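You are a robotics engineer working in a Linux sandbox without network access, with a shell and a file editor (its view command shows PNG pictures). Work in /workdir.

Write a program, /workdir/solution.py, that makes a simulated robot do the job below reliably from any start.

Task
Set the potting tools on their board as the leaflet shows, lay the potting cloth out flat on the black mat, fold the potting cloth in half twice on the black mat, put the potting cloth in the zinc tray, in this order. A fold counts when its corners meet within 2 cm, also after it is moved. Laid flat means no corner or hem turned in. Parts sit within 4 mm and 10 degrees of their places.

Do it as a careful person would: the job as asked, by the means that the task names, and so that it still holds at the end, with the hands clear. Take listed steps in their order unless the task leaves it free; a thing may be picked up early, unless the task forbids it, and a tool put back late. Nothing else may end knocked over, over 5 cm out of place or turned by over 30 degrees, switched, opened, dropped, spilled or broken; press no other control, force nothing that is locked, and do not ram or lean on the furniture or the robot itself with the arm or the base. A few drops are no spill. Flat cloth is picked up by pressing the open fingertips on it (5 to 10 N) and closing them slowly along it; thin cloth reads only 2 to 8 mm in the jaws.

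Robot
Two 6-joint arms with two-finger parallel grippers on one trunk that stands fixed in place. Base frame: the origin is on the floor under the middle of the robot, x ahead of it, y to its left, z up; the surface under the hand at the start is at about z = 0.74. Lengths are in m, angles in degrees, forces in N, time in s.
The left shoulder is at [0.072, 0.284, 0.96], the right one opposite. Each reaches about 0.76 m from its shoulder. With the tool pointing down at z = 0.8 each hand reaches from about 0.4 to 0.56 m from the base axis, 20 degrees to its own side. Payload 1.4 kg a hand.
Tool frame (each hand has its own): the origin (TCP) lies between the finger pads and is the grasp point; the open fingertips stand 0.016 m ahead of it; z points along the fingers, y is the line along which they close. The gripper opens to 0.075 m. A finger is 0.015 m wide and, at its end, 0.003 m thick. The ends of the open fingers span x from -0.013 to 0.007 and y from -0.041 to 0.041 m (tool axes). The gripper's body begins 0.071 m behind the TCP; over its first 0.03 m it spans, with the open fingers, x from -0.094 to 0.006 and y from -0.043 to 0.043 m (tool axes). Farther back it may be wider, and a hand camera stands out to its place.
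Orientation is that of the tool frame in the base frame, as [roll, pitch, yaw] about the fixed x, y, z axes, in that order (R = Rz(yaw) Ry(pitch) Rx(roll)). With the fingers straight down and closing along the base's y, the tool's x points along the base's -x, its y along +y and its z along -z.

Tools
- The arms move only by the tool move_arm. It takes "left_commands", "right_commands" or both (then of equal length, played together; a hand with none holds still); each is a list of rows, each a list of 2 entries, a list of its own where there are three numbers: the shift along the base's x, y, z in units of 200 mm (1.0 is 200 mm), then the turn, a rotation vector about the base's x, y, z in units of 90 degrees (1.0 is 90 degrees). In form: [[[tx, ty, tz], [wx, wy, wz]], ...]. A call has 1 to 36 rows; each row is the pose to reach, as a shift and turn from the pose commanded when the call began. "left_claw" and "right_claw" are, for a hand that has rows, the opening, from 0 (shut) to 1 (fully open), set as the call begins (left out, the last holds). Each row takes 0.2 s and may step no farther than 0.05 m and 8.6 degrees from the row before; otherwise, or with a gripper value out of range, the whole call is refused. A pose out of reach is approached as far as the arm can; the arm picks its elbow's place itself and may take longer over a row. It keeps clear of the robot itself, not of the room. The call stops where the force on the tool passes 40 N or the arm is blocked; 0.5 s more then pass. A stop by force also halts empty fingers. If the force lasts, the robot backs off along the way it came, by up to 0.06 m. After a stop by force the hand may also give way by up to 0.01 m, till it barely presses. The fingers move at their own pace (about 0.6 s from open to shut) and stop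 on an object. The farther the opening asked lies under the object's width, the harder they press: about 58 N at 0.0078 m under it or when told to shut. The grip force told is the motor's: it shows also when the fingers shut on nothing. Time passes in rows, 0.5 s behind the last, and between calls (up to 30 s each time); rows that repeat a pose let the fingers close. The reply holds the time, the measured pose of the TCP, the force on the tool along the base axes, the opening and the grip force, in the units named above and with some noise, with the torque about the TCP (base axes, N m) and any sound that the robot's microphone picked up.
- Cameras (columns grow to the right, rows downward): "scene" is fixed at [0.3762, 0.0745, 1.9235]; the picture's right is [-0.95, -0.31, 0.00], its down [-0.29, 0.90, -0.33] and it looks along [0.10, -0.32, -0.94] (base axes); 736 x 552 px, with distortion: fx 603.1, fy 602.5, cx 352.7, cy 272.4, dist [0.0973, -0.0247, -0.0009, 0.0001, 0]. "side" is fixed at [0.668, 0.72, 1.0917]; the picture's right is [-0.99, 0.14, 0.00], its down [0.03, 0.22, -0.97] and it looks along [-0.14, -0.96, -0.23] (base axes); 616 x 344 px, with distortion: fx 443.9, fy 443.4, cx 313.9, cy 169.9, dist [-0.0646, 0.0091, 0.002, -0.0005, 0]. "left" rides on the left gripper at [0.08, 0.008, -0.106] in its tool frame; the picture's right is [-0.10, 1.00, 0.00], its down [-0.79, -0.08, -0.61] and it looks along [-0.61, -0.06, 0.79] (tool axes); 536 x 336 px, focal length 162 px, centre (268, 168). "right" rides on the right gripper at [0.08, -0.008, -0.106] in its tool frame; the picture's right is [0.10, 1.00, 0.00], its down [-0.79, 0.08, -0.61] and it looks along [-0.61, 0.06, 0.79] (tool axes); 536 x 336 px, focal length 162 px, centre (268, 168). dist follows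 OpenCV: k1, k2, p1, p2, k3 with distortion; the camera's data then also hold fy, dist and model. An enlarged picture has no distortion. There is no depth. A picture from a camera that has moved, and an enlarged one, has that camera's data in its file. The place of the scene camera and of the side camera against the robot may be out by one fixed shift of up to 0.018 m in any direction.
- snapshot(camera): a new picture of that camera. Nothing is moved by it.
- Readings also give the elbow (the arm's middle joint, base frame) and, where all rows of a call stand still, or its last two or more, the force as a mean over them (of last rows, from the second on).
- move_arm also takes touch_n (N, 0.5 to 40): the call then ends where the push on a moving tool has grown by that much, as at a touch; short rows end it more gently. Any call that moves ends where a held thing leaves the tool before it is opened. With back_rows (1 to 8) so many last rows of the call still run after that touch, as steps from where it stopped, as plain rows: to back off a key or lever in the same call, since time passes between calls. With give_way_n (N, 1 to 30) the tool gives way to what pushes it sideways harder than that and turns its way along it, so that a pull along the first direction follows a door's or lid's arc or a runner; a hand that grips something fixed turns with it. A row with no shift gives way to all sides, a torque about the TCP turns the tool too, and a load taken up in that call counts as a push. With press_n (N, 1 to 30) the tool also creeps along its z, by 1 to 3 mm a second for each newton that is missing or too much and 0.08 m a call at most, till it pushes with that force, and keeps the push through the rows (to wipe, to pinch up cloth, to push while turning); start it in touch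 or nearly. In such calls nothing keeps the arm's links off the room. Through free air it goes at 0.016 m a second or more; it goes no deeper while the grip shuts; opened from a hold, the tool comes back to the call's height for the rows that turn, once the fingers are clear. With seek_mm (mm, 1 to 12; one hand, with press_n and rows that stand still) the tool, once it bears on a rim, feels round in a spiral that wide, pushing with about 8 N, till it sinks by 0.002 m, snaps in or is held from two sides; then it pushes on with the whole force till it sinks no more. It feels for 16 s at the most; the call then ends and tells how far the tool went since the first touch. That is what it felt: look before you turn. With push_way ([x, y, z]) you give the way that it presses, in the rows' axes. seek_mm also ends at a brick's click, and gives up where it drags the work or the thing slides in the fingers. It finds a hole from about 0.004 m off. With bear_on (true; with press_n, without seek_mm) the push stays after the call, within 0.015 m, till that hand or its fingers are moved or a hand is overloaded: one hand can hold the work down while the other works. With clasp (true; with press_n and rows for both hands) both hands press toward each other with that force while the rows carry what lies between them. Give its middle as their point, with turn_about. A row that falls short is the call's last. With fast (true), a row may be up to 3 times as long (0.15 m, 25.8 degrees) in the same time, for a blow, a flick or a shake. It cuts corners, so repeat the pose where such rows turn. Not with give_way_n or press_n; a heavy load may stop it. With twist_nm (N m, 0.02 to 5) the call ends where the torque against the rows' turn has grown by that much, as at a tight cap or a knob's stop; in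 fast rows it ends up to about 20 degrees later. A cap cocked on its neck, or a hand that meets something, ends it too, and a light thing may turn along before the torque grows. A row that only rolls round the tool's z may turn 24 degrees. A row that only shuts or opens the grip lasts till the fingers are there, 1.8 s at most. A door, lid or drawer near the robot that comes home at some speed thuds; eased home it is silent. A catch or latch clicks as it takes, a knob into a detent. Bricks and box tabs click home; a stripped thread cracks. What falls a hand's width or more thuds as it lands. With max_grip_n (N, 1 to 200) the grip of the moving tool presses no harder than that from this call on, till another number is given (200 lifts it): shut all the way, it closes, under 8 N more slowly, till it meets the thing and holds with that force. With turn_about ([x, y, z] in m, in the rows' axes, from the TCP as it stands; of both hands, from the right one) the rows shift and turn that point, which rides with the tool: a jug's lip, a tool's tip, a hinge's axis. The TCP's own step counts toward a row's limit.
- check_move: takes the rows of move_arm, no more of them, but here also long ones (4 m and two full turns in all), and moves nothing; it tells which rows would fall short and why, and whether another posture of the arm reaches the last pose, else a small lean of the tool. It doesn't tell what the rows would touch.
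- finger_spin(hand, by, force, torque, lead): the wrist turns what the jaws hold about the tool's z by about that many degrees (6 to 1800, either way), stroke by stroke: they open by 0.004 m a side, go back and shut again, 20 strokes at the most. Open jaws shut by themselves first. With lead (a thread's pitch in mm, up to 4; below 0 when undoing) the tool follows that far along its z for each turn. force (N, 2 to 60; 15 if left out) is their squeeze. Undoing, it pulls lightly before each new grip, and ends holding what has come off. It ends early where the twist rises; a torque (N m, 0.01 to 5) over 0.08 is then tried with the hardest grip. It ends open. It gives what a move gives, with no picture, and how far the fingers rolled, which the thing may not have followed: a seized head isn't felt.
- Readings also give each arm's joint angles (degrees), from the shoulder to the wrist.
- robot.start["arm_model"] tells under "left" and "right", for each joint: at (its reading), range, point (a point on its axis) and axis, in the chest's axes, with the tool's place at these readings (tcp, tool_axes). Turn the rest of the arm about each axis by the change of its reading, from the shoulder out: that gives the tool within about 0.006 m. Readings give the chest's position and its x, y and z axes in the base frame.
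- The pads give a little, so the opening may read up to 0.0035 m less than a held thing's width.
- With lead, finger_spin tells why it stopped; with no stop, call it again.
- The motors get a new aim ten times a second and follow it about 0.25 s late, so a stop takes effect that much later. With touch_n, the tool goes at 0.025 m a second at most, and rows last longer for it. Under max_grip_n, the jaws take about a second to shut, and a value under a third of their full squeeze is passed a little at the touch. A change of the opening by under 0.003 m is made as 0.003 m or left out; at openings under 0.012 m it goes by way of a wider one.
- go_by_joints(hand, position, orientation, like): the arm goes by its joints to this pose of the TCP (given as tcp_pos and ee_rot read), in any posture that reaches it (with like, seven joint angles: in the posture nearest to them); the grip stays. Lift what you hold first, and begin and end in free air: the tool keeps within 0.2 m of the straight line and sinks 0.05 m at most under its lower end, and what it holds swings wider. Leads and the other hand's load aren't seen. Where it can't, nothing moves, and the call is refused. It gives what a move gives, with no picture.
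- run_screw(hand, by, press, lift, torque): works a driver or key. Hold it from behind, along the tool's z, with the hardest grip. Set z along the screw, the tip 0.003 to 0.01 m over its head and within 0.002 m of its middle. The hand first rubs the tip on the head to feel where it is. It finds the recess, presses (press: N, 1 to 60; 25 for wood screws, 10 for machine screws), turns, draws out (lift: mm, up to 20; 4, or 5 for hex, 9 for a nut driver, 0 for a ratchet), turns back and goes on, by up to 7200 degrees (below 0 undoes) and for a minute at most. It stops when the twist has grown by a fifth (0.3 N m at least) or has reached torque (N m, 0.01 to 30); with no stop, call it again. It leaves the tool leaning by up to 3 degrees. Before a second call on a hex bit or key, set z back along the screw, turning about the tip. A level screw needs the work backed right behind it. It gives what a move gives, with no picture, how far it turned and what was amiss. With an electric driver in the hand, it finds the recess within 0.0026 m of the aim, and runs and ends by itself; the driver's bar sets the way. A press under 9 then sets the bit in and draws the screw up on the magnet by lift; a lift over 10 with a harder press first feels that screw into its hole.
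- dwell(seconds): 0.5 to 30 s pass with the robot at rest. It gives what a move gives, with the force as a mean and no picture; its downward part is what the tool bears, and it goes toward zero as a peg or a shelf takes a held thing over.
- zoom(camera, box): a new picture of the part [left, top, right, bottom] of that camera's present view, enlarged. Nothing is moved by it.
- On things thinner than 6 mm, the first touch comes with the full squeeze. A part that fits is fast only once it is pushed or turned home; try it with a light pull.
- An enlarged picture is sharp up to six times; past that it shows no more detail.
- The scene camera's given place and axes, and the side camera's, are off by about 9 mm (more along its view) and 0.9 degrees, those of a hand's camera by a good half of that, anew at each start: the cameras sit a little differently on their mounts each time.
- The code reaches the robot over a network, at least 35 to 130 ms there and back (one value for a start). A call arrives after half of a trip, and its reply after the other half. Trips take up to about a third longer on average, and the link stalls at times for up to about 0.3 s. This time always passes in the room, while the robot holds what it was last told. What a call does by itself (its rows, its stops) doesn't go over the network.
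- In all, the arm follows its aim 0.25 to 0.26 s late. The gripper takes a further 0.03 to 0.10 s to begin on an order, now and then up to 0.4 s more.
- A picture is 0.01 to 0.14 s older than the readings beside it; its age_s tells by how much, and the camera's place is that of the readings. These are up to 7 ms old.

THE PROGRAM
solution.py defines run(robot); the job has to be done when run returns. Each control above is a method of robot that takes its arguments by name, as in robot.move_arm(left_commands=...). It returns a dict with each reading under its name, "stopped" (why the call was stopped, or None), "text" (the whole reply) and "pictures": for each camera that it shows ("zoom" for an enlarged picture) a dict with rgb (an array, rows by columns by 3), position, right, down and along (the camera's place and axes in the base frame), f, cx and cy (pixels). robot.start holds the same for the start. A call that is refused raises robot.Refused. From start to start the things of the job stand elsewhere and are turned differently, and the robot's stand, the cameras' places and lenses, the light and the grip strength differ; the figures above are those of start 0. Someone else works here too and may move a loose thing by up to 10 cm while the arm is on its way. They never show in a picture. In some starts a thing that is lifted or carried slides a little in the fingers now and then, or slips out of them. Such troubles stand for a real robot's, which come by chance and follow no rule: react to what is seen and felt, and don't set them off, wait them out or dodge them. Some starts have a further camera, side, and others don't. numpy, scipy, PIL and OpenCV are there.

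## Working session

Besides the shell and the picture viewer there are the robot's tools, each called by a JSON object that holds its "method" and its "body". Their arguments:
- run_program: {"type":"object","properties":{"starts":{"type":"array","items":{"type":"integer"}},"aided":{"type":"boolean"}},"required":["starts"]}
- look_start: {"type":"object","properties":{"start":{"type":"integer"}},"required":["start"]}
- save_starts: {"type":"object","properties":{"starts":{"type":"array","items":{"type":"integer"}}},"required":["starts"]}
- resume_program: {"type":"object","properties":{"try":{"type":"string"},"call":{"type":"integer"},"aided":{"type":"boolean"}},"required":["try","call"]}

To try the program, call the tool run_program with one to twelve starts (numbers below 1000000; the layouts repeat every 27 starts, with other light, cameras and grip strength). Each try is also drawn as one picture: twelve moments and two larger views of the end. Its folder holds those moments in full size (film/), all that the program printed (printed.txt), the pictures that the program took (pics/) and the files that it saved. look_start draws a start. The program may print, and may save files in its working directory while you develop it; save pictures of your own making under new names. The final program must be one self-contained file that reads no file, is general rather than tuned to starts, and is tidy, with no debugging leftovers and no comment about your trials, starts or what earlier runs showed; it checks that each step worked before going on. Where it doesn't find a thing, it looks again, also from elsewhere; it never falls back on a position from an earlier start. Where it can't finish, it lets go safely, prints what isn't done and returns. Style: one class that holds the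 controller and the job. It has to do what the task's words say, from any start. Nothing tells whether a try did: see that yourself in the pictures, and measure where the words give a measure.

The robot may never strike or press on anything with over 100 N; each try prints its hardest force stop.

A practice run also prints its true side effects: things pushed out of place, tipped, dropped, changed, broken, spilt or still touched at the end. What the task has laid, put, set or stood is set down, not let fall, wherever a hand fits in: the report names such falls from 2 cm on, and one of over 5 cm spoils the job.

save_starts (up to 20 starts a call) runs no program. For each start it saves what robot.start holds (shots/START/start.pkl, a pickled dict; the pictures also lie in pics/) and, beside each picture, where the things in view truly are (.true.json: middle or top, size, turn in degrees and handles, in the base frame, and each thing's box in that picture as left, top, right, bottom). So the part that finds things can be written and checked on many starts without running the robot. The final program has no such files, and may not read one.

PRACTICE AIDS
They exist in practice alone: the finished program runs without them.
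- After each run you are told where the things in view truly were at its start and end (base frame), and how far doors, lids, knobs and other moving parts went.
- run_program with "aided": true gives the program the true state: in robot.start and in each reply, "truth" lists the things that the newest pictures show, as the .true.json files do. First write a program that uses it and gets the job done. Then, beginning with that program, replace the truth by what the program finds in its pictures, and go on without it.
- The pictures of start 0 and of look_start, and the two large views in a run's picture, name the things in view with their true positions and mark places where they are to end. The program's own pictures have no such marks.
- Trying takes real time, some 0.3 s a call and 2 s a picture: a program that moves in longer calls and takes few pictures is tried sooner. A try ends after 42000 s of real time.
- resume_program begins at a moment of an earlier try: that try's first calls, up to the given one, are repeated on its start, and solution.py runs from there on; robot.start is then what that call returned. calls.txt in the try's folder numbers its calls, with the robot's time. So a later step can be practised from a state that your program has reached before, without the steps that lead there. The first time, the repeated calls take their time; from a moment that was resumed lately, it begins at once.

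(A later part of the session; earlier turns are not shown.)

View /workdir/tmp/m.png

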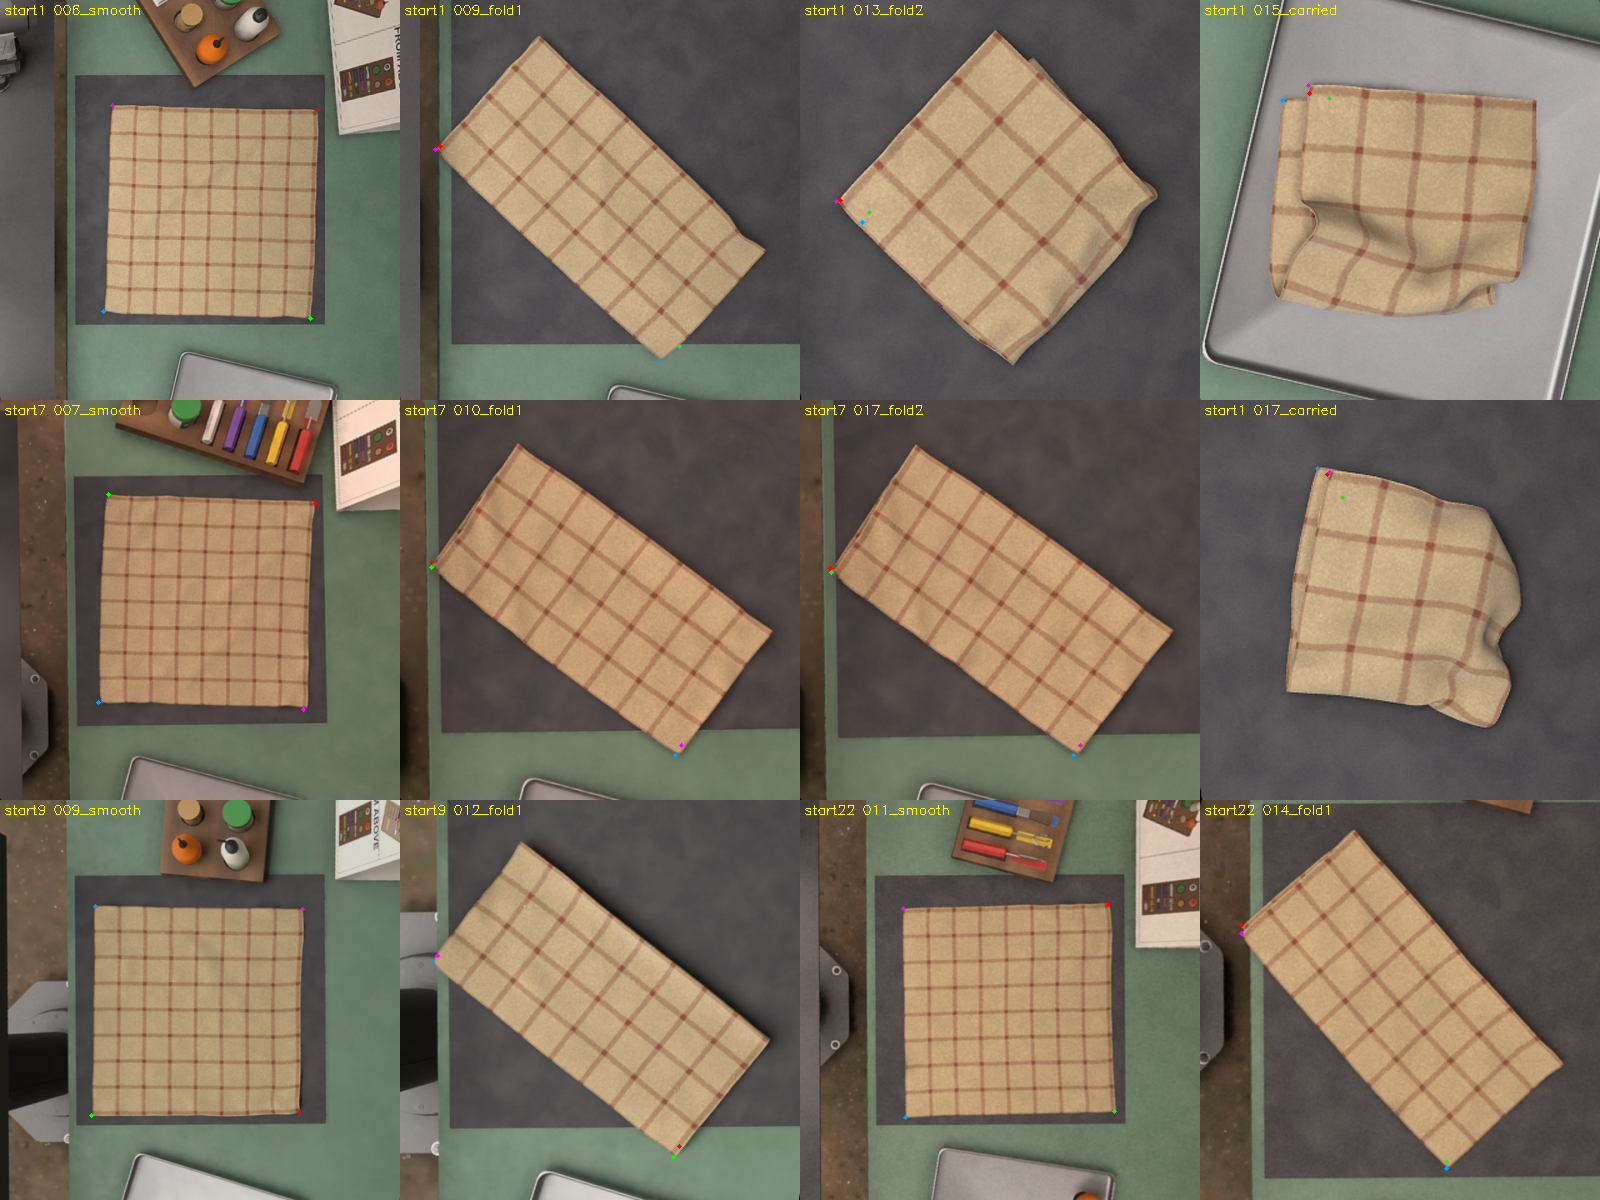

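```bash
cd /workdir && for s in 1 7 9 22; do echo == $s; awk '/CHECKPOINT flat/{f=1} f' runs/035_start$s/dev.txt | grep "pinch\|stroke \|again" | cut -c1-150; done; cat > t44.py <<'E'
exec(open('vv.py').read().split("if __name__")[0])
for s,a,b,c,sw,way in ((1,'006','009','010',50,48),(7,'007','010','011',50,48),(9,'009','012','013',50,49),(22,'011','014','015',40,41)):
    A,B,C=(vload(glob.glob('runs/035_start%d/v_%s*'%(s,k))[0]) for k in (a,b,c))
    w0=direction(math.radians(way-sw));w=direction(math.radians(way));front=(A.C[:,:2]-A.C[:,:2].mean(0))@w0>0;left=A.C[:,1]>A.C[:,1].mean()
    for l in (1,0):
        t=np.nonzero(~front&(left==l))[0][0];bt=np.nonzero(front&(left==l))[0][0];d=B.C[t]-B.C[bt]
        print(s,'left' if l else 'right','top longer by %.0f'%(-d[:2]@w*1e3),'side %.0f'%(d[:2]@across(w)*1e3),'dz %.0f'%(d[2]*1e3),'stroke moved',np.round((C.C[t]-B.C[t])*1e3))
E
python t44.py; grep -n "FOLD_GAP\|HEM_INSET\|RIDGE\|FOLD_DRAG\|PINCH_GAP\|STROKE_" src/[a-f]*.py
```

```text
== 1
   pinch left lean 12 0.0025 [[-1, 0, 5], [-2, 0, 3], [-2, 0, 3]]
   pinch right lean 0 0.0025 [[0, 0, 3], [0, 0, 1], [-2, 0, 1]]
   stroke left [-8. -9.  0.] [[1, -1, 3], [1, -1, 3], [-2, -5, 3]]
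   pinch left lean 0 0.0029 [[1, 1, 4], [0, 0, 2], [-1, 1, 2]]
   pinch right lean 40 0.0034 [[5, 5, 9], [6, 7, 7], [10, 9, 7]]
   pinch right lean 16 0.005 [[1, 0, 7], [0, -1, 4], [2, 0, 5]]
   pinch right lean 8 0.0041 [[2, -1, 6], [2, -1, 4], [-1, -3, 4]]
   pinch right lean 24 0.0027 [[1, 0, 9], [0, 0, 6], [2, -1, 7]]
== 7
   pinch left lean 0 0.0026 [[0, 1, 3], [-1, 0, -1], [-4, 0, -1]]
   pinch right lean 8 0.0026 [[-1, 2, 3], [-2, 2, 1], [-3, 2, 1]]
   stroke left [8. 9. 0.] [[0, 0, 2], [-1, 0, 1], [5, 8, 0]]
   again {'left': array([ 5.6, -0.7,  0. ])}
   pinch left lean 16 0.0 [[-1, 1, 35], [-26, 0, 25], [-29, -2, 23]]
   pinch right lean 40 0.0 [[-2, 0, 25], [-28, -23, 6], [-25, -26, 6]]
   again {'left': array([10.7, -3.1,  0. ])}
   again {'left': array([-1. ,  2.2,  0. ])}
   again {'left': array([-1. ,  2.6,  0. ])}
   pinch left lean 16 0.0 [[-1, 3, 41], [-24, 2, 40], [-25, 0, 38]]
   pinch right lean 40 0.0 [[-1, -1, 26], [-26, -23, 6], [-24, -27, 5]]
== 9
   pinch left lean 12 0.0026 [[1, -1, 2], [1, -1, 0], [-1, 0, 0]]
   pinch right lean 0 0.0026 [[1, 2, 5], [0, 2, 1], [-2, 2, 1]]
   stroke left [-8. -9.  0.] [[0, -1, 2], [0, -1, 1], [-4, -6, 1]]
== 22
   pinch left lean 0 0.0025 [[0, -2, 1], [-1, -2, -2], [-2, -1, -2]]
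   pinch right lean 0 0.0025 [[1, 1, 3], [0, 1, 1], [-3, 1, 1]]
   stroke left [9. 8. 0.] [[1, -1, 3], [1, -1, -1], [4, 3, -1]]
1 left top longer by 6 side 1 dz 3 stroke moved [0. 0. 0.]
1 right top longer by 29 side 5 dz -2 stroke moved [0. 0. 0.]
7 left top longer by 4 side -3 dz 10 stroke moved [ 4. -1.  0.]
7 right top longer by 14 side -2 dz 6 stroke moved [2. 6. 1.]
9 left top longer by 9 side -0 dz -1 stroke moved [-1.  0. -1.]
9 right top longer by 14 side -3 dz -2 stroke moved [ 0. -1.  0.]
22 left top longer by 7 side -6 dz 1 stroke moved [ 0. -1.  0.]
22 right top longer by 6 side -5 dz 1 stroke moved [-1.  0.  0.]
src/e_cloth_vision.py:8:PINCH_GAP, FOLD_GAP, STROKE_GAP, HEM_INSET = 0.045, 0.06, 0.02, 0.014
src/e_cloth_vision.py:9:FLAT_FLAW, STROKE_LAG = 0.007, 0.004
src/e_cloth_vision.py:10:FOLD_DRAG, RIDGE = 0.03, 0.025
```

```bash
cd /workdir && cat src/e_cloth_vision.py src/d_space.py src/c_body.py
```

```text
# ---------------------------------------------------------------- seeing the cloth

CLOTH_SIDE = 0.376
STRIPE_PERIOD, STRIPE_WIDTH, STRIPE_INSETS = 0.047, 0.003, (0.005, 0.027)
PLAN_STEP = 0.001
PINCH_GAP, FOLD_GAP, STROKE_GAP, HEM_INSET = 0.045, 0.06, 0.02, 0.014
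FLAT_FLAW, STROKE_LAG = 0.007, 0.004
FOLD_DRAG, RIDGE = 0.03, 0.025


def across(v):
    """The level vector a quarter turn to the left."""
    v = np.asarray(v, float)
    return np.stack([-v[..., 1], v[..., 0]], -1)


def map_value(ground, layer, points):
    i = np.clip(np.round((np.asarray(points)[..., :2] - ground.origin) / 0.01).astype(int), 0, len(layer) - 1)
    return layer[i[..., 0], i[..., 1]]


def plan_points(middle, half):
    ticks = np.arange(-half, half, PLAN_STEP)
    return np.stack(np.meshgrid(middle[0] + ticks, middle[1] + ticks), -1)


def plan_sample(view, layer, points):
    return sample(layer, (np.asarray(points)[..., :2] - view.origin) / PLAN_STEP)


def cloth_view(origin, tones, unknown, near=None):
    """The cloth in a plan of colour tones: its mask, its outline (anticlockwise, every 2 mm) and its stripes."""
    smooth = cv2.GaussianBlur(tones, (0, 0), 1.0)
    warm = (smooth[..., 0] - smooth[..., 1] > 0.17) & (smooth[..., 0] > 0.035) & (smooth[..., 0] < 0.6) & ~unknown
    warm = cv2.morphologyEx(warm.astype(np.uint8), cv2.MORPH_OPEN, np.ones((5, 5), np.uint8))
    contours = cv2.findContours(cv2.morphologyEx(warm, cv2.MORPH_CLOSE, np.ones((3, 3), np.uint8)), cv2.RETR_EXTERNAL,
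                                cv2.CHAIN_APPROX_NONE)[0]
    contours = [c for c in contours if cv2.contourArea(c) > 0.002 / PLAN_STEP ** 2]
    if not contours:
        return None
    contour = max(contours, key=lambda c: cv2.contourArea(c) if near is None
                  else cv2.pointPolygonTest(c, ((near - origin) / PLAN_STEP).tolist(), True))
    mask = cv2.fillPoly(np.zeros_like(warm), [contour], 1).astype(np.float32)
    line = ndimage.gaussian_filter1d(contour[:, 0].astype(float), 1.5, axis=0, mode="wrap")
    line = line if cv2.contourArea(contour, True) > 0 else line[::-1]
    run = np.r_[0, np.cumsum(np.linalg.norm(np.diff(line, axis=0, append=line[:1]), axis=1))]
    outline = np.stack([np.interp(np.arange(0, run[-1], 2.0), run[:-1], c, period=run[-1]) for c in line.T], 1)
    view = NS(origin=np.asarray(origin), mask=mask, red=smooth[..., 0].copy(), bright=smooth[..., 2].copy(),
              outline=origin + outline * PLAN_STEP, share=float(mask.sum()) * (PLAN_STEP / CLOTH_SIDE) ** 2,
              middle=origin + np.argwhere(mask).mean(0)[::-1] * PLAN_STEP,
              depth=cv2.distanceTransform(mask.astype(np.uint8), cv2.DIST_L2, 5) * PLAN_STEP,
              unknown=cv2.dilate(unknown.astype(np.float32), np.ones((9, 9), np.uint8)))
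    view.corners = outline_corners(view)
    return view


def stripe_match(view, tip, sides, size=0.046):
    """How well the stripes by a corner run as they do at one of the cloth's own corners, and that corner's insets."""
    ticks = np.arange(0.003, size, 0.0015)
    grid = tip + ticks[:, None, None] * sides[0] + ticks[None, :, None] * sides[1]
    inside = plan_sample(view, view.depth, grid) > 0.002
    if inside.mean() < 0.5:
        return 0.0, (0, 0)
    red = plan_sample(view, view.red, grid)[inside]
    red = unit(np.minimum(red, np.percentile(red, 92)) - np.minimum(red, np.percentile(red, 92)).mean())
    phases = np.add.outer(STRIPE_INSETS, np.linspace(-0.004, 0.004, 5)).ravel()
    off = (ticks - phases[:, None] + STRIPE_PERIOD / 2) % STRIPE_PERIOD - STRIPE_PERIOD / 2
    stripes = np.exp(-0.5 * (off / STRIPE_WIDTH) ** 2)
    models = np.maximum(stripes[:, None, :, None], stripes[None, :, None, :])[:, :, inside]
    models = models - models.mean(2, keepdims=True)
    scores = models @ red / (np.linalg.norm(models, axis=2) + 1e-9)
    i, j = np.unravel_index(scores.argmax(), scores.shape)
    return float(scores[i, j]), (int(i >= 5), int(j >= 5))


def outline_corners(view):
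    """The points of the outline that stick out, each rated as a corner of the cloth's own (0 to 1)."""
    P = view.outline
    ahead, behind = (np.roll(P, -s * 15, 0) - np.roll(P, -s * 2, 0) for s in (1, -1))
    opening = np.arctan2((across(ahead) * behind).sum(1), (ahead * behind).sum(1)) % (2 * math.pi)
    chord = np.linalg.norm(np.roll(P, -10, 0) - np.roll(P, 10, 0), axis=1) + (opening > 2.5)
    corners = []
    for i in np.flatnonzero((chord == ndimage.minimum_filter1d(chord, 17, mode="wrap")) & (opening < 2.4)):
        lines, bend = [], 0.0
        for s in (1, -1):
            arc = P[(i + s * np.arange(3, 20)) % len(P)]
            _, spread, axes = np.linalg.svd(arc - arc.mean(0))
            lines.append((arc.mean(0), axes[0] * np.sign(axes[0] @ (arc[-1] - arc[0]))))
            bend = max(bend, spread[1] / math.sqrt(len(arc)))
        (a, u), (b, v) = lines
        angle = math.atan2(across(u) @ v, u @ v) % (2 * math.pi)
        tip = a + u * (across(v) @ (b - a)) / (across(v) @ u) if 0.5 < angle < 2.5 else P[i]
        blunt = float(np.linalg.norm(P - tip, axis=1).min())
        tip = tip if blunt < 0.008 else P[i]
        stripes, insets = stripe_match(view, tip, (u, v)) if 0.9 < angle < 2.2 else (0.0, (0, 0))
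        own = (np.clip((stripes - 0.3) / 0.35, 0, 1) * np.clip(1.5 - abs(angle - math.pi / 2) / 0.4, 0, 1)
               * np.clip(1.6 - blunt / 0.006, 0, 1) * np.clip(1.6 - bend / 0.002, 0.2, 1))
        if not plan_sample(view, view.unknown, P[None, i:i + 1])[0, 0]:
            corners.append(NS(tip=tip, sides=(u, v), angle=angle, insets=insets, own=float(own), index=i, stripes=stripes, blunt=blunt, bend=bend))
    return corners


def grip_by_corner(view, corner, along, gap, play=0.5):
    """The place next to a corner where both fingertips, closing about along a heading, stand on the cloth."""
    places = corner.tip + box_grid((0, 0), (0.07, 0.07), 0.002)[:, :2]
    best = None
    for off in np.linspace(-play, play, 5):
        u = direction(along + off)
        prints = np.array([a * (gap / 2 + 0.0015) * u + b * across(u) for a in (-1, 1) for b in (-0.006, 0.006)])
        margin = plan_sample(view, view.depth, places[:, None] + prints).min(1)
        cost = np.linalg.norm(places - corner.tip, axis=1) + 20 * np.maximum(0.005 - margin, 0) + 0.025 * abs(off)
        if best is None or cost.min() < best.cost:
            best = NS(point=places[cost.argmin()], along=along + off, cost=float(cost.min()))
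    return best


def hem_between(view, a, b):
    """Whether the outline runs nearly straight from one corner to the other."""
    count, u = len(view.outline), unit(b.tip - a.tip)
    for start, end in ((a.index, b.index), (b.index, a.index)):
        arc = view.outline[(start + np.arange((end - start) % count + 1)) % count]
        if np.abs((arc - a.tip) @ across(u)).max() < 0.03:
            return True
    return False


def hem_corners(view):
    """Where the lines along the four sides of a roughly oblong outline meet, anticlockwise."""
    P = view.outline
    corners = cv2.boxPoints(cv2.minAreaRect((P * 1000).astype(np.float32))) / 1000.0
    corners = corners[np.argsort([heading(c - view.middle) for c in corners])]
    for scale in (0.02, 0.012, 0.007, 0.004, 0.003):
        lines = []
        for a, b in zip(corners, np.roll(corners, -1, 0)):
            u = unit(b - a)
            along, inward = (P - a) @ u, (P - a) @ across(u)
            weight = (np.abs(along - norm(b - a) / 2) < norm(b - a) / 2 - 0.008) / (1 + (inward / scale) ** 2) + 1e-9
            slope, offset = np.polyfit(along, inward, 1, w=weight)
            lines.append((a + offset * across(u), u + slope * across(u)))
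        corners = np.array([a + u * (across(v) @ (b - a)) / (across(v) @ u) for (a, u), (b, v) in zip(lines[-1:] + lines, lines)])
    return corners


def squareness(view):
    """The corners of an outspread cloth, how much is missing at each, and how much each side and diagonal is short."""
    corners = hem_corners(view)
    for corner in view.corners:
        k = np.linalg.norm(corners - corner.tip, axis=1).argmin()
        if corner.own > 0.5 and norm(corners[k] - corner.tip) < 0.02:
            corners[k] = corner.tip
    sides = np.roll(corners, -1, 0) - corners
    tree = cKDTree(view.outline)
    marks = corners[:, None] + np.linspace(0.1, 0.9, 25)[:, None] * sides[:, None]
    notches = (tree.query(marks)[0] * (plan_sample(view, view.mask, marks) < 0.5)).max(1)
    found = NS(corners=corners, middle=corners.mean(0), missing=tree.query(corners)[0], notches=notches,
               short=CLOTH_SIDE - np.linalg.norm(sides, axis=1),
               slack=CLOTH_SIDE * math.sqrt(2) - np.linalg.norm(np.roll(corners, 2, 0) - corners, axis=1))
    found.flaw = max(found.missing.max(), notches.max(), np.abs(found.short).max(), 0.7 * found.slack.max(), 0.25 * (0.995 - view.share))
    return found


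def inset_point(view, point, inward, inset):
    """The place this far inside the cloth's edge, on the line through a point near that edge."""
    line = point + np.outer(np.arange(-0.03, 0.03, 0.0005), inward)
    return line[(plan_sample(view, view.mask, line[None])[0] > 0.5).argmax()] + inset * inward


# ---------------------------------------------------------------- free space

STRAY, SHOVE_RUN, RIM_GAP = 0.041, 0.012, 0.034


def solid(T, half, radius=0.0):
    """A box with this pose and half size, grown sideways by a radius; with no width it is a cylinder."""
    return NS(T=T, half=np.asarray(half, float), radius=radius)


def distance_to(s, points):
    d = np.abs((points - s.T[:3, 3]) @ s.T[:3, :3]) - s.half
    x, y, z = d[..., 0], d[..., 1], d[..., 2]
    side = np.hypot(np.maximum(x, 0), np.maximum(y, 0)) + np.minimum(np.maximum(x, y), 0) - s.radius
    return np.hypot(np.maximum(side, 0), np.maximum(z, 0)) + np.minimum(np.maximum(side, z), 0)


def hand_balls(gap):
    """Balls (x, y, z, radius) that fill out a gripper with this opening, its wrist and its camera, in the tool frame."""
    balls = []
    for s, (z, back, thick) in itertools.product((1, -1), FINGER):
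        r = thick / 2
        xs = np.linspace(back + r, 0.007 - r, math.ceil((0.007 - back) / max(0.012, thick)) + 1)
        balls += [(x, s * (gap / 2 + r), z - r * (z > 0.01), r) for x in xs]
    balls += [(x, y, -0.073, 0.014) for x in np.linspace(-0.083, -0.005, 4) for y in np.linspace(-0.033, 0.033, 4)]
    balls += [(-0.044, 0, z, 0.033) for z in (-0.1, -0.13)] + [(-0.088, 0, -0.1, 0.02), (*WRIST_IN_TOOL, 0.052)]
    return np.array(balls + [(x, 0, -0.12, 0.013) for x in (0.0, 0.025, 0.05, 0.07)] + [(0.093, 0, -0.117, 0.024)])


def arm_balls(hand, q):
    """Centres (... x n x 3) and radii of balls along the upper arm, the forearm and the wrist link."""
    joints = arm_joints(hand, q)
    centres = [joints[..., i, :] * (1 - s) + joints[..., i + 1, :] * s
               for i, s in ((0, 0.4), (0, 0.7), (1, 0), (1, 0.2), (1, 0.4), (1, 0.6), (1, 0.8), (2, 0), (2, 0.5))]
    return np.stack(centres, -2), np.array([0.04, 0.04, 0.055, 0.055, 0.05, 0.045, 0.045, 0.045, 0.045])


def placed(T, points):
    """The points under each of the poses (m x n x 3)."""
    return points @ np.swapaxes(T[..., :3, :3], -1, -2) + T[..., None, :3, 3]


def least_distance(solids, centres, radii):
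    """For each of m sets of balls, the least distance to any of the solids, up to 5 cm."""
    least = np.full(len(centres), 0.05)
    middle = centres.mean(1)
    size = np.linalg.norm(centres - middle[:, None], axis=2).max(1) + radii.max()
    for s in solids:
        near = distance_to(s, middle) - size < least
        if near.any():
            least[near] = np.minimum(least[near], (distance_to(s, centres[near]) - radii).min(1))
    return least


# Tool axes for an arm that points along x: every roll, with leans outward and to either side.
STANCES = np.array([turn([side, 0, 0]) @ hand_axes(yaw, lean, 0.0) for yaw in np.radians(np.arange(-112, 113, 14))
                    for lean in np.radians(np.arange(-24, 101, 8)) for side in np.radians([-22, 0, 22])])
NEAR_TURNS = np.array([turn([side, 0, 0]) @ turn([0, lean, 0]) for lean in np.radians(np.arange(-48, 49, 6))
                       for side in np.radians([-12, 0, 12])])


def tip_poses(R, points):
    """Tool poses with these axes that put the fingertips at the points."""
    T = np.tile(np.eye(4), (len(R), 1, 1))
    T[:, :3, :3], T[:, :3, 3] = R, points - R @ FINGERTIP
    return T


def waypoints(corners, spacing):
    """The polylines of one or two hands (hands x corners x 3) cut up in step, and each cut's place among the corners."""
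    corners = np.asarray(corners, float)
    parts, places = [], []
    for i in range(corners.shape[1] - 1):
        count = math.ceil(np.linalg.norm(corners[:, i + 1] - corners[:, i], axis=1).max() / spacing + 1e-6)
        s = (np.arange(count) + 1) / count
        parts.append(corners[:, i, None] * (1 - s[:, None]) + corners[:, i + 1, None] * s[:, None])
        places.append(i + s)
    return np.concatenate(parts, 1), np.concatenate(places)


def arms_crossing(places):
    """A rough cost for hands at these places (n x 2 for each) that stand in the way of each other's arm."""
    cost = 0.0
    for h in HANDS:
        arm, other = places[h] - SHOULDER[h][:2], places[OTHER[h]] - SHOULDER[h][:2]
        aside = SIDE[h] * (arm[:, 1] * other[:, 0] - arm[:, 0] * other[:, 1]) / np.linalg.norm(arm, axis=1)
        cost = cost + 25 * np.maximum(0.15 - aside, 0) * ((arm * (other - arm)).sum(1) < 0)
    return cost


# ---------------------------------------------------------------- the robot's own shape and errors

PLATFORM = (np.array([0.04, 0.0, 0.83]), np.array([0.12, 0.43, 0.032]))
PARKED = np.radians([-100, -5, 105, 70, 90, 0])
ROW_UNITS, ROW_LIMITS = np.array([0.2, math.pi / 2]), np.array([0.0495, 0.148])
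FULL_GAP, TIP = 0.075, 0.016
FINGERTIP = np.array([0.0, 0.0, TIP])
# Sections of a finger: height along the tool's z, x of its back edge, and thickness.
FINGER = ((0.016, -0.005, 0.003), (0.008, -0.012, 0.005), (0.0, -0.018, 0.008), (-0.009, -0.028, 0.011),
          (-0.019, -0.042, 0.015), (-0.03, -0.066, 0.018), (-0.047, -0.096, 0.024))


def nominal_mount(hand):
    s = SIDE[hand]
    along, right = unit([-0.6085, -0.0595 * s, 0.7913]), unit([-0.0973 * s, 0.9953, 0.0])
    return pose(np.array([right, np.cross(along, right), along]).T, [0.0792, 0.008 * s - 0.0007, -0.106])


MOUNT = {h: nominal_mount(h) for h in HANDS}
HAND_LENS = {"f": np.array([162.0, 162.0]), "c": np.array([267.5, 167.5]), "dist": np.zeros(5)}
# Spreads of an arm's errors: joint zeros, backlash, sag of joints 2 to 5, its foot, and its camera's turn and shift.
ERROR_SPREAD = np.concatenate([np.radians([2.0] * 6), np.radians([0.1, 0.1, 0.1, 0.25, 0.25, 0.4]),
                               np.radians([2.0, 2.0, 5.0, 4.0]), [0.012, 0.012, 0.008], np.radians([0.6] * 3), [0.004] * 3])
FRICTION_BAND = np.radians([0.38, 1.35, 0.85, 0.65, 0.64, 0.58])


def joint_errors(errors, q, sense):
    """True less read joint angles; sense is the way each joint last moved."""
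    pitch = q[..., 1] + q[..., 2] + q[..., 3]
    hand = 0.14 * np.sin(pitch)
    fore = hand + FOREARM * np.sin(q[..., 1] + q[..., 2] - FOREARM_SET)
    zero = np.zeros_like(hand)
    levers = np.stack([zero, fore + UPPER_ARM * np.sin(q[..., 1]) - 0.35, fore - 0.25, hand, 0.07 * np.cos(q[..., 4]), zero], -1)
    return errors[:6] + errors[6:12] * sense + np.r_[0, errors[12:16], 0] * levers


def true_pose(hand, errors, q, sense):
    return shifted(tool_pose(hand, q + joint_errors(errors, q, sense)), errors[16:19])


def true_mount(hand, errors):
    return nudged(MOUNT[hand], errors[19:25])


# The corners of the open fingertips that a hand's camera sees farthest out.
TIP_CORNERS = np.array([[0.0062, s * (FULL_GAP / 2 + 0.0015), TIP - 0.0006] for s in (-1, 1)])


def fingertip_pixels(hand, pictures):
    """Where the open fingertips show in a hand's camera: they alone stay dark in all of its pictures."""
    brightest, found = np.max([p.rgb for p in pictures], 0).mean(2).astype(np.float32), []
    for x, y in project(NS(T=MOUNT[hand], **HAND_LENS), TIP_CORNERS).astype(int) - 20:
        patch = cv2.resize(brightest[y:y + 48, x:x + 40], None, fx=5, fy=5, interpolation=cv2.INTER_CUBIC)
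        dark = np.percentile(patch[-60:], 15)
        labels = ndimage.label(ndimage.binary_opening(patch < dark + 22, iterations=3))[0]
        core = labels == 1 + np.bincount(labels[-5], minlength=2)[1:].argmax()
        light = np.maximum(ndimage.grey_dilation(ndimage.grey_opening(patch, 15), 17), dark + 44)
        rows, columns = np.nonzero(ndimage.binary_dilation(core, iterations=5) & (patch < (dark + light) / 2))
        top = (columns[rows < rows.min() + 5].mean(), rows.min()) if len(rows) else (0, 0)
        found.append(np.add(top, 0.5) / 5 - 0.5 + [x, y])
    return np.array(found)


def friction_load(q):
    """The shoulder's friction grows with the arm's reach; factors on FRICTION_BAND."""
    reach = UPPER_ARM * math.sin(q[1]) + 0.5 * FOREARM * math.sin(q[1] + q[2] - FOREARM_SET)
    return np.array([1, 0.3 + 2.5 * abs(reach), 1, 1, 1, 1])


def box_corners(middle, half):
    return np.asarray(middle) + np.array(list(itertools.product((-1, 1), repeat=3))) * half


def paint_hull(mask, cam, points):
    """Paints the convex hull of the points that lie in front of the camera."""
    points = points[(points - cam.T[:3, 3]) @ cam.T[:3, 2] > 0.008]
    if len(points) > 2:
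        pixels = np.clip(project(cam, points), -4000, 4000)
        cv2.fillConvexPoly(mask, cv2.convexHull(np.round(pixels).astype(np.int32)), 1)


def hand_blocks(gap):
    """Convex pieces that hold a gripper with this opening, as corner points in its tool frame."""
    fingers = [np.array([[x, s * (gap / 2 + y), z] for z, xs, thick in ((TIP, (-0.013, 0.007), 0.003), (-0.075, (-0.1, 0.007), 0.03))
                         for x in xs for y in (0, thick)]) for s in (1, -1)]
    return fingers + [box_corners([-0.044, 0, -0.087], [0.052, 0.06, 0.018]), box_corners([-0.044, 0, -0.14], [0.04, 0.04, 0.04])]


def cover(cam, mask):
    """Blanks every colour where the mask is set."""
    cam.covered = mask > 0
    cam.tones[cam.covered] = (5.0, 5.0, 0.0)
    cam.maps = {}
    return cam


STIFFNESS = np.array([80.0, 80.0, 80.0, 20.0, 10.0, 10.0])


def give(hand, q):
    """How far the motors' aims, and the commanded fingertips, must lead for each newton that those push straight down."""
    tips = np.array([apply(tool_pose(hand, q + d), FINGERTIP) for d in np.vstack([np.zeros(6), 1e-4 * np.eye(6)])])
    J = (tips[1:] - tips[0]) / 1e-4
    lead = -J @ UP / STIFFNESS
    return lead, J.T @ lead
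```

```bash
cd /workdir && sed -n 1,205p src/a_geom.py | grep -n "^def \|^[A-Z_, ]* = " | cut -c1-170; cat > t45.py <<'E'
exec(open('vv.py').read().split("if __name__")[0])
def job(ck):
    d=pickle.load(open(ck,'rb'));j=PottingJob.__new__(PottingJob);vars(j).update(d);j.reading={}
    for h in HANDS:
        T=tool_pose(h,PARKED);j.reading.update({h+'_tcp_pos':T[:3,3].tolist(),h+'_ee_rot':Rotation.from_matrix(T[:3,:3]).as_euler('xyz',degrees=True).tolist(),h+'_finger_gap':.06})
    return j
def log(*a): print(*a)
if __name__=='__main__':
    j=job('runs/035_start7/ck_1394.pkl');view=vload('runs/035_start7/v_011_stroked.pkl')
    corners = hem_corners(view);halves = (corners + np.roll(corners, -1, 0)) / 2
    k = int(norm(halves[0] - halves[2]) > norm(halves[1] - halves[3]));u = unit(halves[k] - halves[k + 2])
    ends = [inset_point(view, halves[k], -u, HEM_INSET + 0.004), inset_point(view, halves[k + 2], u, HEM_INSET + 0.004)]
    p=j.plan_second_fold(j.ground_costs(), ends, (0.0, -0.04, 0.04));print(p.cost,p.points)
    print(j.arms_apart({h:p.poses[h][None] for h in HANDS},.06))
    for h in HANDS: print(h,np.degrees(j.angles_for(h,p.poses[h])[0]).round(1).tolist(),j.angles_for(h,p.poses[h])[1],p.poses[h][:3,:3].round(2).tolist())
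    for i in range(27):
        t={x['name']:x for x in truth(i)} if isinstance(truth(i),list) else truth(i);m=t['black mat'];print(i,m['top'][:2],m['yaw'],end=' | ')
E
python t45.py
```

```text
12:HANDS = ("left", "right")
13:SIDE = {"left": 1.0, "right": -1.0}
14:OTHER = {"left": "right", "right": "left"}
15:UP = np.array([0.0, 0.0, 1.0])
20:def unit(v):
25:def norm(v):
29:def wrap(a):
33:def heading(v):
37:def direction(a):
41:def turn(vector):
45:def turn_of(R):
49:def pose(R=None, p=None):
50:    T = np.eye(4)
58:def flat_pose(x, y, z, yaw):
62:def inverse(T):
66:def apply(T, points):
70:def shifted(T, by):
74:def blend(A, B, s):
75:    R = turn(s * turn_of(B[:3, :3] @ A[:3, :3].T)) @ A[:3, :3]
79:def pose_change(A, B):
84:def lift_to(xy, z):
89:def hand_axes(yaw, lean=0.0, toward=None):
91:    R = turn([0, 0, yaw]) @ np.diag([-1.0, 1.0, -1.0])
98:SHOULDER = {h: np.array([0.06, 0.3 * SIDE[h], 0.96]) for h in HANDS}
99:UPPER_ARM, FOREARM, FOREARM_SET = 0.264, math.hypot(0.245, 0.06), math.atan2(0.06, 0.245)
100:WRIST_LINK, WRIST_IN_TOOL = 0.074, np.array([-0.044, 0.0, -0.1663])
101:JOINT_LOW = np.radians([-148, -88, 2, -88, 2, -118])
102:JOINT_HIGH = np.radians([173, 118, 175, 88, 178, 118])
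105:def solve_arm(hand, T):
128:def arm_joints(hand, q):
139:def tool_pose(hand, q):
141:    R = (turn([0, 0, -s * q[0]]) @ turn([0, q[1] + q[2] + q[3], 0]) @ turn([-s * q[4], 0, 0]) @ turn([0, q[5], 0])
146:def read_pose(reading, hand):
147:    R = Rotation.from_euler("xyz", reading[hand + "_ee_rot"], degrees=True).as_matrix()
153:def camera_of(picture):
163:def moved_camera(cam, T):
167:def distortion(cam, n):
175:def project(cam, points):
183:def rays(cam, pixels):
192:def on_plane(cam, pixels, z):
197:def sample(image, pixels):
202:def in_view(cam, pixels, margin=1):
2.6806205276307624 {'left': array([0.4986, 0.1594]), 'right': array([0.4072, 0.0329])}
[0.0069]
left [30.3, 52.1, 86.1, 37.6, 105.5, -93.3] 0.4305515177165786 [[0.56, 0.81, 0.16], [0.78, -0.59, 0.22], [0.28, -0.0, -0.96]]
right [41.3, 41.1, 112.6, -12.7, 83.2, -11.1] 1.0897604673686636 [[-0.45, -0.81, 0.38], [-0.62, 0.59, 0.52], [-0.64, 0.0, -0.77]]
0 [0.379, -0.308] -135.0 | 1 [0.436, 0.1] -90.0 | 2 [0.386, 0.15] -90.0 | 3 [0.386, 0.15] -90.0 | 4 [0.536, 0.1] -90.0 | 5 [0.386, 0.05] -90.0 | 6 [0.379, 0.308] -45.0 | 7 [0.486, 0.15] -90.0 | 8 [0.379, 0.238] -45.0 | 9 [0.486, 0.15] -90.0 | Traceback (most recent call last):
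  File "/workdir/t45.py", line 17, in <module>
    t={x['name']:x for x in truth(i)} if isinstance(truth(i),list) else truth(i);m=t['black mat'];print(i,m['top'][:2],m['yaw'],end=' | ')
                                                                                   ~^^^^^^^^^^^^^
KeyError: 'black mat'
```

```bash
cd /workdir && cat > exp/m1.py <<'E'
def run(robot):
    j=PottingJob(Counted(robot));rng=np.random.default_rng(0);out=[]
    j.park()
    j.play({h:j.swing(h,solve_arm(h,pose(hand_axes(0.0),[.4,.22*SIDE[h],.93]))[0]) for h in HANDS},still=3)
    O={h:tool_pose(h,j.aim[h]) for h in HANDS};t0=time.time()
    while len(out)<400 and time.time()-t0<300:
        c=np.r_[rng.uniform(.25,.6),rng.uniform(-.1,.25),rng.choice([MAT_Z,MAT_Z,rng.uniform(.75,1.1)])];th=math.radians(rng.uniform(10,170));u=np.r_[direction(th),0]
        R={h:hand_axes(th+rng.choice([0,math.pi])+rng.choice([0,0,rng.uniform(-1.5,1.5)]),math.radians(rng.uniform(-28,45))) for h in HANDS}
        ws=np.arange(.36,.08,-.008)
        P={h:tip_poses(np.tile(R[h],(len(ws),1,1)),c+SIDE[h]*ws[:,None]*u/2) for h in HANDS}
        sl=np.minimum(*[solve_arm(h,P[h])[1] for h in HANDS]);ap=j.arms_apart(P,.075)
        ok=(sl>.08)&(ap<.11)&(ap>-.03)
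        if ok.sum()<8 or ap[ok][0]<.085 or ap[ok][-1]>0 or np.ptp(np.nonzero(ok)[0])!=ok.sum()-1: continue
        rows={h+'_commands':[(pose_change(O[h],T)/ROW_UNITS[:,None]).tolist() for T in P[h][ok]] for h in HANDS}
        try: r=robot.check_move(**rows)
        except robot.Refused as e: log('refused',e);continue
        out.append(dict(P={h:P[h][ok] for h in HANDS},ap=ap[ok],text=r['text']))
        if len(out)<4: log(np.round(ap[ok]*1e3),r['text'][:900])
    pickle.dump(out,open('chk.pkl','wb'));log(len(out),time.time()-t0)
    Q={'left':[30.3, 52.1, 86.1, 37.6, 105.5, -93.3],'right':[41.3, 41.1, 112.6, -12.7, 83.2, -11.1]}
    for h in HANDS:
        j.play({h:j.swing(h,solve_arm(h,shifted(tool_pose(h,np.radians(Q[h])),.15*UP))[0])},still=3);log(h,j.reading['text'][:700])
    j.play({h:[solve_arm(h,shifted(tool_pose(h,np.radians(Q[h])),.12*UP))[0]] for h in HANDS},still=3);log(j.reading['text'][:900],list(j.reading))
    frame(j.picture('side').rgb);frame(j.picture('scene').rgb)
E
./mk.sh m1
```

```text
(no output)
```

{"method": "run_program", "body": {"starts": [0]}}

```text
start 0: the program ran to its end; ended at 77 s after 409 calls; force stops 0; side effects: none; picture: runs/036_start0/film.png
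truly, at the start (base frame, m): tool board middle [0.71, -0.031, 0.75], turned -32.0 degrees; red mini spade middle [0.221, -0.808, 0.753], turned 48.0 degrees; yellow mini rake middle [0.1, -0.701, 0.754], turned 48.0 degrees; blue mini brush middle [0.26, -0.845, 0.753], turned 48.0 degrees; purple mini dibber middle [0.139, -0.737, 0.753], turned 48.0 degrees; white mini fork middle [0.181, -0.772, 0.753], turned 48.0 degrees; squeeze bottle middle [0.295, -0.699, 0.807], turned -42.0 degrees; air blower middle [0.35, -0.749, 0.8], turned -42.0 degrees; sealed powder tub middle [0.24, -0.65, 0.767], turned -42.0 degrees; twine spool middle [0.185, -0.601, 0.769], turned -42.0 degrees; potting cloth middle [0.306, -0.308, 0.765], its own corners [[0.324, -0.184, 0.75], [0.304, -0.301, 0.743], [0.292, -0.449, 0.743], [0.31, -0.214, 0.779]], 21% lying open; black mat top [0.379, -0.308, 0.742], turned -135.0 degrees; kit tray top [0.211, -0.738, 0.744], turned -42.0 degrees; zinc tray middle [0.211, -0.738, 0.748], turned -42.0 degrees
truly, at the end (base frame, m): tool board middle [0.71, -0.031, 0.75], turned -32.0 degrees; red mini spade middle [0.221, -0.808, 0.753], turned 48.0 degrees; yellow mini rake middle [0.1, -0.701, 0.754], turned 48.0 degrees; blue mini brush middle [0.26, -0.845, 0.753], turned 48.0 degrees; purple mini dibber middle [0.139, -0.737, 0.753], turned 48.0 degrees; white mini fork middle [0.181, -0.772, 0.753], turned 48.0 degrees; squeeze bottle middle [0.295, -0.699, 0.807], turned -42.0 degrees; air blower middle [0.35, -0.749, 0.8], turned -42.0 degrees; sealed powder tub middle [0.24, -0.65, 0.767], turned -42.0 degrees; twine spool middle [0.185, -0.601, 0.769], turned -42.0 degrees; potting cloth middle [0.306, -0.308, 0.765],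 its own corners [[0.324, -0.184, 0.75], [0.304, -0.301, 0.743], [0.292, -0.449, 0.743], [0.31, -0.214, 0.779]], 21% lying open; black mat top [0.379, -0.308, 0.742], turned -135.0 degrees; kit tray top [0.211, -0.738, 0.744], turned -42.0 degrees
```

```bash
cd /workdir && cat runs/036_start0/dev.txt | cut -c1-1500
```

```text
[103.  95.  87.  79.  71.  63.  55.  47.  40.  32.  24.  16.   9.   1.  -6. -13. -19. -23. -24. -21. -23. -29.] left hand would fall short: row 1, 2, 3, 4, 5, 6, 7, 8, 9, 10, 11 (row 1: the arm would meet the robot's body; short by 0.048 m and 4.0 degrees; another posture of the arm reaches the last pose)
[ 91.  84.  77.  70.  63.  55.  48.  41.  34.  28.  21.  15.   7.  -1.  -8. -15. -22. -27. -29. -24. -23. -25. -30.] every row is in reach
[109. 101.  93.  85.  77.  70.  62.  54.  46.  39.  31.  23.  16.   8.  -0.  -8. -15. -23. -29.] every row is in reach
400 83.14115500450134
left clock: 71.8
left_tcp_pos: [0.4959, 0.1436, 0.9056]
left_ee_rot: [176.8, -15.3, 57.3]
left_ft_force: [-1.8, 1.4, -0.7]
left_mean force: [-2.9, 2.29, -0.43]
left_ft_torque: [-0.04, 0.03, 0.08]
left_finger_gap: 0.0751
left_grip_force: 0.0
left_joint angles: [30.4, 39.4, 0.0, 72.6, 64.0, 105.1, -93.2]
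left_elbow: [0.2221, 0.2053, 1.1641]
right_tcp_pos: [0.3973, -0.2153, 0.9282]
right_ee_rot: [179.4, -0.7, -179.6]
right_ft_force: [-3.9, -0.6, -1.5]
right_mean force: [-3.54, -0.87, -1.16]
right_ft_torque: [-0.03, -0.03, 0.04]
right_finger_gap: 0.0751
right_grip_force: 0.1
right_joint angles: [12.3, 27.5, 0.0, 82.1, 70.9, 89.3, 11.8]
right_elbow: [0.1991, -0.2701, 1.194]
left joints allow a turn ab
right clock: 75.0
left_tcp_pos: [0.4959, 0.1436, 0.9056]
left_ee_rot: [176.8, -15.3, 57.3]
left_ft_force: [-4.0, 2.9, -0.3]
left_mean force: [-3.38, 2.6, -0.65]
left_ft_torque: [-0.03, 0.02, 0.03]
left_finger_gap: 0.0751
left_grip_force: 0.1
left_joint angles: [30.4, 39.4, 0.0, 72.6, 64.0, 105.1, -93.2]
left_elbow: [0.2221, 0.2053, 1.1641]
right_tcp_pos: [0.4047, 0.0214, 0.8983]
right_ee_rot: [-178.2, 38.7, -124.4]
right_ft_force: [1.8, 2.5, -0.7]
right_mean force: [2.24, 2.4, -0.06]
right_ft_torque: [-0.03, 0.04, -0.05]
right_finger_gap: 0.0751
right_grip_force: 0.1
right_joint angles: [41.6, 22.5, 0.0, 102.2, 17.1, 83.1, -11.0]
right_elbow: [0.151, -0.2201, 1.204]
right joints allow a turn about
clock: 76.5
left_tcp_pos: [0.4952, 0.1473, 0.8717]
left_ee_rot: [177.5, -15.6, 57.4]
left_ft_force: [0.1, 0.9, 0.7]
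left_mean force: [-0.18, -0.44, 0.83]
left_ft_torque: [-0.01, 0.05, 0.05]
left_finger_gap: 0.0751
left_grip_force: 0.0
left_joint angles: [30.2, 41.2, 0.0, 77.5, 58.0, 105.5, -93.2]
left_elbow: [0.2281, 0.203, 1.1589]
right_tcp_pos: [0.4069, 0.0195, 0.8665]
right_ee_rot: [-177.6, 39.0, -124.3]
right_ft_force: [0.8, 0.5, 0.6]
right_mean force: [0.0, 0.23, 1.1]
right_ft_torque: [0.02, 0.07, -0.01]
right_finger_gap: 0.0751
right_grip_force: 0.0
right_joint angles: [41.3, 25.2, 0.0, 106.4, 9.8, 83.3, -11.2]
right_elbow: [0.1589, -0.2132, 1.199]
left joints allow a turn about the tool's z of: [20.0, -220.0]
right joints allow a turn about the tool's z of: [20.0, -110.0]
chest position: [0.0001, -0.0, 0.96]
chest axes: [[1.0, 0.0, 0.0], [0.0, 1.0, 0.0], [0.0, 0.0, 1.0]] ['stopped', 'text', 'clock', 'left_tcp_pos', 'left_ee_rot', 'left_ft_force', 'left_mean force', 'left_ft_torque', 'left_finger_gap', 'left_grip_force', 'left_joint angles', 'left_elbow', 'right_tcp_pos', 'right_ee_rot', 'right_ft_force', 'right_mean force', 'right_ft_torque', 'right_finger_gap', 'right_grip_force', 'right_joint angles', 'right_elbow', "left joints allow a turn about the tool's z of", "right joints allow a turn about the tool's z of", 'chest position', 'chest axes', 'pictures']
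```

```bash
cd /workdir && sed -n 1406,1440p runs/035_start7/calls.txt | tr '\n' ';'; ls runs/035_start7/film; ls runs/035_start7/pics | grep png | sort -n | tail -40 | tr '\n' ' '; python - <<'E'
import pickle,re,collections
o=pickle.load(open('/workdir/runs/036_start0/chk.pkl','rb'))
print(collections.Counter(re.sub(r'[\d\.]+','#',re.sub(r'row [\d, ]+\(','(',x['text']))[:150] for x in o).most_common(8))
E
```

```text
1406 1657.8 s zoom;1407 1662.2 s move_arm;1408 1665.4 s move_arm;1409 1670.9 s move_arm;1410 1672.4 s move_arm;1411 1672.5 s zoom;1412 1672.5 s zoom;1413 1673.3 s move_arm;1414 1674.2 s move_arm;1415 1675.2 s move_arm;1416 1676.2 s move_arm;1417 1677.1 s move_arm;1418 1679.0 s move_arm;1419 1680.0 s move_arm;1420 1681.0 s move_arm;1421 1681.9 s move_arm;1422 1683.5 s move_arm;1423 1684.5 s move_arm;1424 1685.5 s move_arm;1425 1689.8 s move_arm;1426 1690.6 s move_arm;1427 1691.4 s go_by_joints;1428 1692.3 s move_arm;1429 1693.5 s move_arm;1430 1694.3 s go_by_joints;1431 1695.4 s move_arm;1432 1700.0 s move_arm;1433 1703.0 s move_arm;1434 1703.0 s snapshot;1435 1703.2 s zoom;1436 1703.4 s zoom;1437 1708.0 s move_arm;1438 1711.2 s move_arm;1439 1716.6 s move_arm;1440 1718.2 s move_arm;00_0s.png
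01_133s.png
02_339s.png
03_670s.png
04_1047s.png
05_1173s.png
06_1348s.png
07_1638s.png
08_1773s.png
09_1802s.png
10_1823s.png
11_1830s.png
1350_scene.png 1351_zoom.png 1352_zoom.png 1365_zoom.png 1384_scene.png 1385_zoom.png 1397_scene.png 1398_zoom.png 1409_scene.png 1410_zoom.png 1416_zoom.png 1417_zoom.png 1433_left.png 1438_scene.png 1439_zoom.png 1440_zoom.png 1451_scene.png 1452_zoom.png 1453_zoom.png 1458_zoom.png 1459_zoom.png 1482_scene.png 1483_zoom.png 1484_zoom.png 1489_zoom.png 1490_zoom.png 1517_scene.png 1518_zoom.png 1519_zoom.png 1521_scene.png 1532_scene.png 1535_scene.png 1539_scene.png 1542_scene.png 1546_scene.png 1549_scene.png 1553_scene.png 1556_scene.png 1560_scene.png 1561_scene.png [('every row is in reach', 262), ("right hand would fall short: (row #: the arm would meet the robot's body; short by # m and # degrees; another posture of the arm reaches the last pose", 25), ("left hand would fall short: (row #: the arm would meet the robot's body; short by # m and # degrees; another posture of the arm reaches the last pose)", 24), ("right hand would fall short: (row #: the arm would meet the robot's body; short by # m and # degrees; no clear posture reaches the last pose from here", 22), ('left hand would fall short: (row #: the arm would meet the other arm; short by # m and # degrees; another posture of the arm reaches the last pose)', 21), ("left hand would fall short: (row #: the arm would meet the robot's body; short by # m and # degrees; no clear posture reaches the last pose from here;", 17), ('right hand would fall short: (row #: the arm would meet the other arm; short by # m and # degrees; another posture of the arm reaches the last pose)', 10), ('left hand would fall short: (row #: the arm would meet the other arm; short by # m and # degrees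; another posture of the arm reaches the last pose)\nri', 7)]
```

```bash
cd /workdir && cat > t46.py <<'E'
exec(open('t45.py').read().split("if __name__")[0])
import re
j=job('runs/035_start7/ck_1394.pkl');j.errors={h:np.zeros(25) for h in HANDS}
o=pickle.load(open('/workdir/runs/036_start0/chk.pkl','rb'))
home={h:pose(hand_axes(0.0),[.4,.22*SIDE[h],.93]) for h in HANDS}
plat=[solid(pose(p=PLATFORM[0]),PLATFORM[1])]
def body(h,T):
    b=hand_balls(.075);q=solve_arm(h,T)[0];l,r=arm_balls(h,q);c=placed(T,b[:,:3])
    foot=[solid(pose(p=SHOULDER[k]-0.05*UP),(0,0,0.1),0.055) for k in HANDS]
    return np.minimum(least_distance(plat+foot,c,b[:,3]),least_distance(plat,l,r))
rows=[];okb=[];oks=[]
for x in o:
    n=len(x['ap'])
    for h in HANDS:
        m=re.search(h+r' hand would fall short: row ([\d, ]+)\(row \d+: ([^;]*); short by ([\d.]+) m',x['text']);bad=np.zeros(n,bool)
        if m: bad[[int(k)-1 for k in m[1].split(',')]]=True
        still=j.arms_apart({h:x['P'][h],OTHER[h]:np.tile(home[OTHER[h]],(n,1,1))},.075);bd=body(h,x['P'][h])
        if not m: okb.append(bd.min());oks.append(still.min());continue
        e=np.nonzero(np.diff(bad))[0]
        if len(e): k=e[0];rows.append((m[2][-12:],h,round(x['ap'][k]*1e3),round(still[k]*1e3),round(bd[k]*1e3),(x['P'][h][k,:3,3]*1e3).astype(int).tolist()))
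        else: rows.append((m[2][-12:]+' all',h,round(x['ap'][0]*1e3),round(still.max()*1e3),round(bd.max()*1e3),(x['P'][h][0,:3,3]*1e3).astype(int).tolist()))
for k in sorted(set(r[0] for r in rows)):
    R=[r for r in rows if r[0]==k];print(k,len(R));print('  both',sorted(r[2] for r in R));print('  still',sorted(r[3] for r in R));print('  body',sorted(r[4] for r in R))
print([r for r in rows if 'body' in r[0] and r[4]>25][:14])
print('ok body',np.round(np.sort(okb)[:20]*1e3),'ok still',np.round(np.sort(oks)[:20]*1e3))
E
python t46.py; python - <<'E'
from PIL import Image
W=Image.new('RGB',(1600,600))
for i,f in enumerate(['1416_zoom','1417_zoom','1433_left']):
    im=Image.open('/workdir/runs/035_start7/pics/%s.png'%f);im.thumbnail((530,600));W.paste(im,(i*533,0))
W.crop((0,0,1600,420)).save('/workdir/tmp/m.png')
E
```

```text
Traceback (most recent call last):
  File "/workdir/t46.py", line 1, in <module>
    exec(open('t45.py').read().split("if __name__")[0])
    ~~~~^^^^^^^^^^^^^^^^^^^^^^^^^^^^^^^^^^^^^^^^^^^^^^^
  File "<string>", line 1
    exec(open('vv.py').read().split("
                                    ^
SyntaxError: unterminated string literal (detected at line 1)
```

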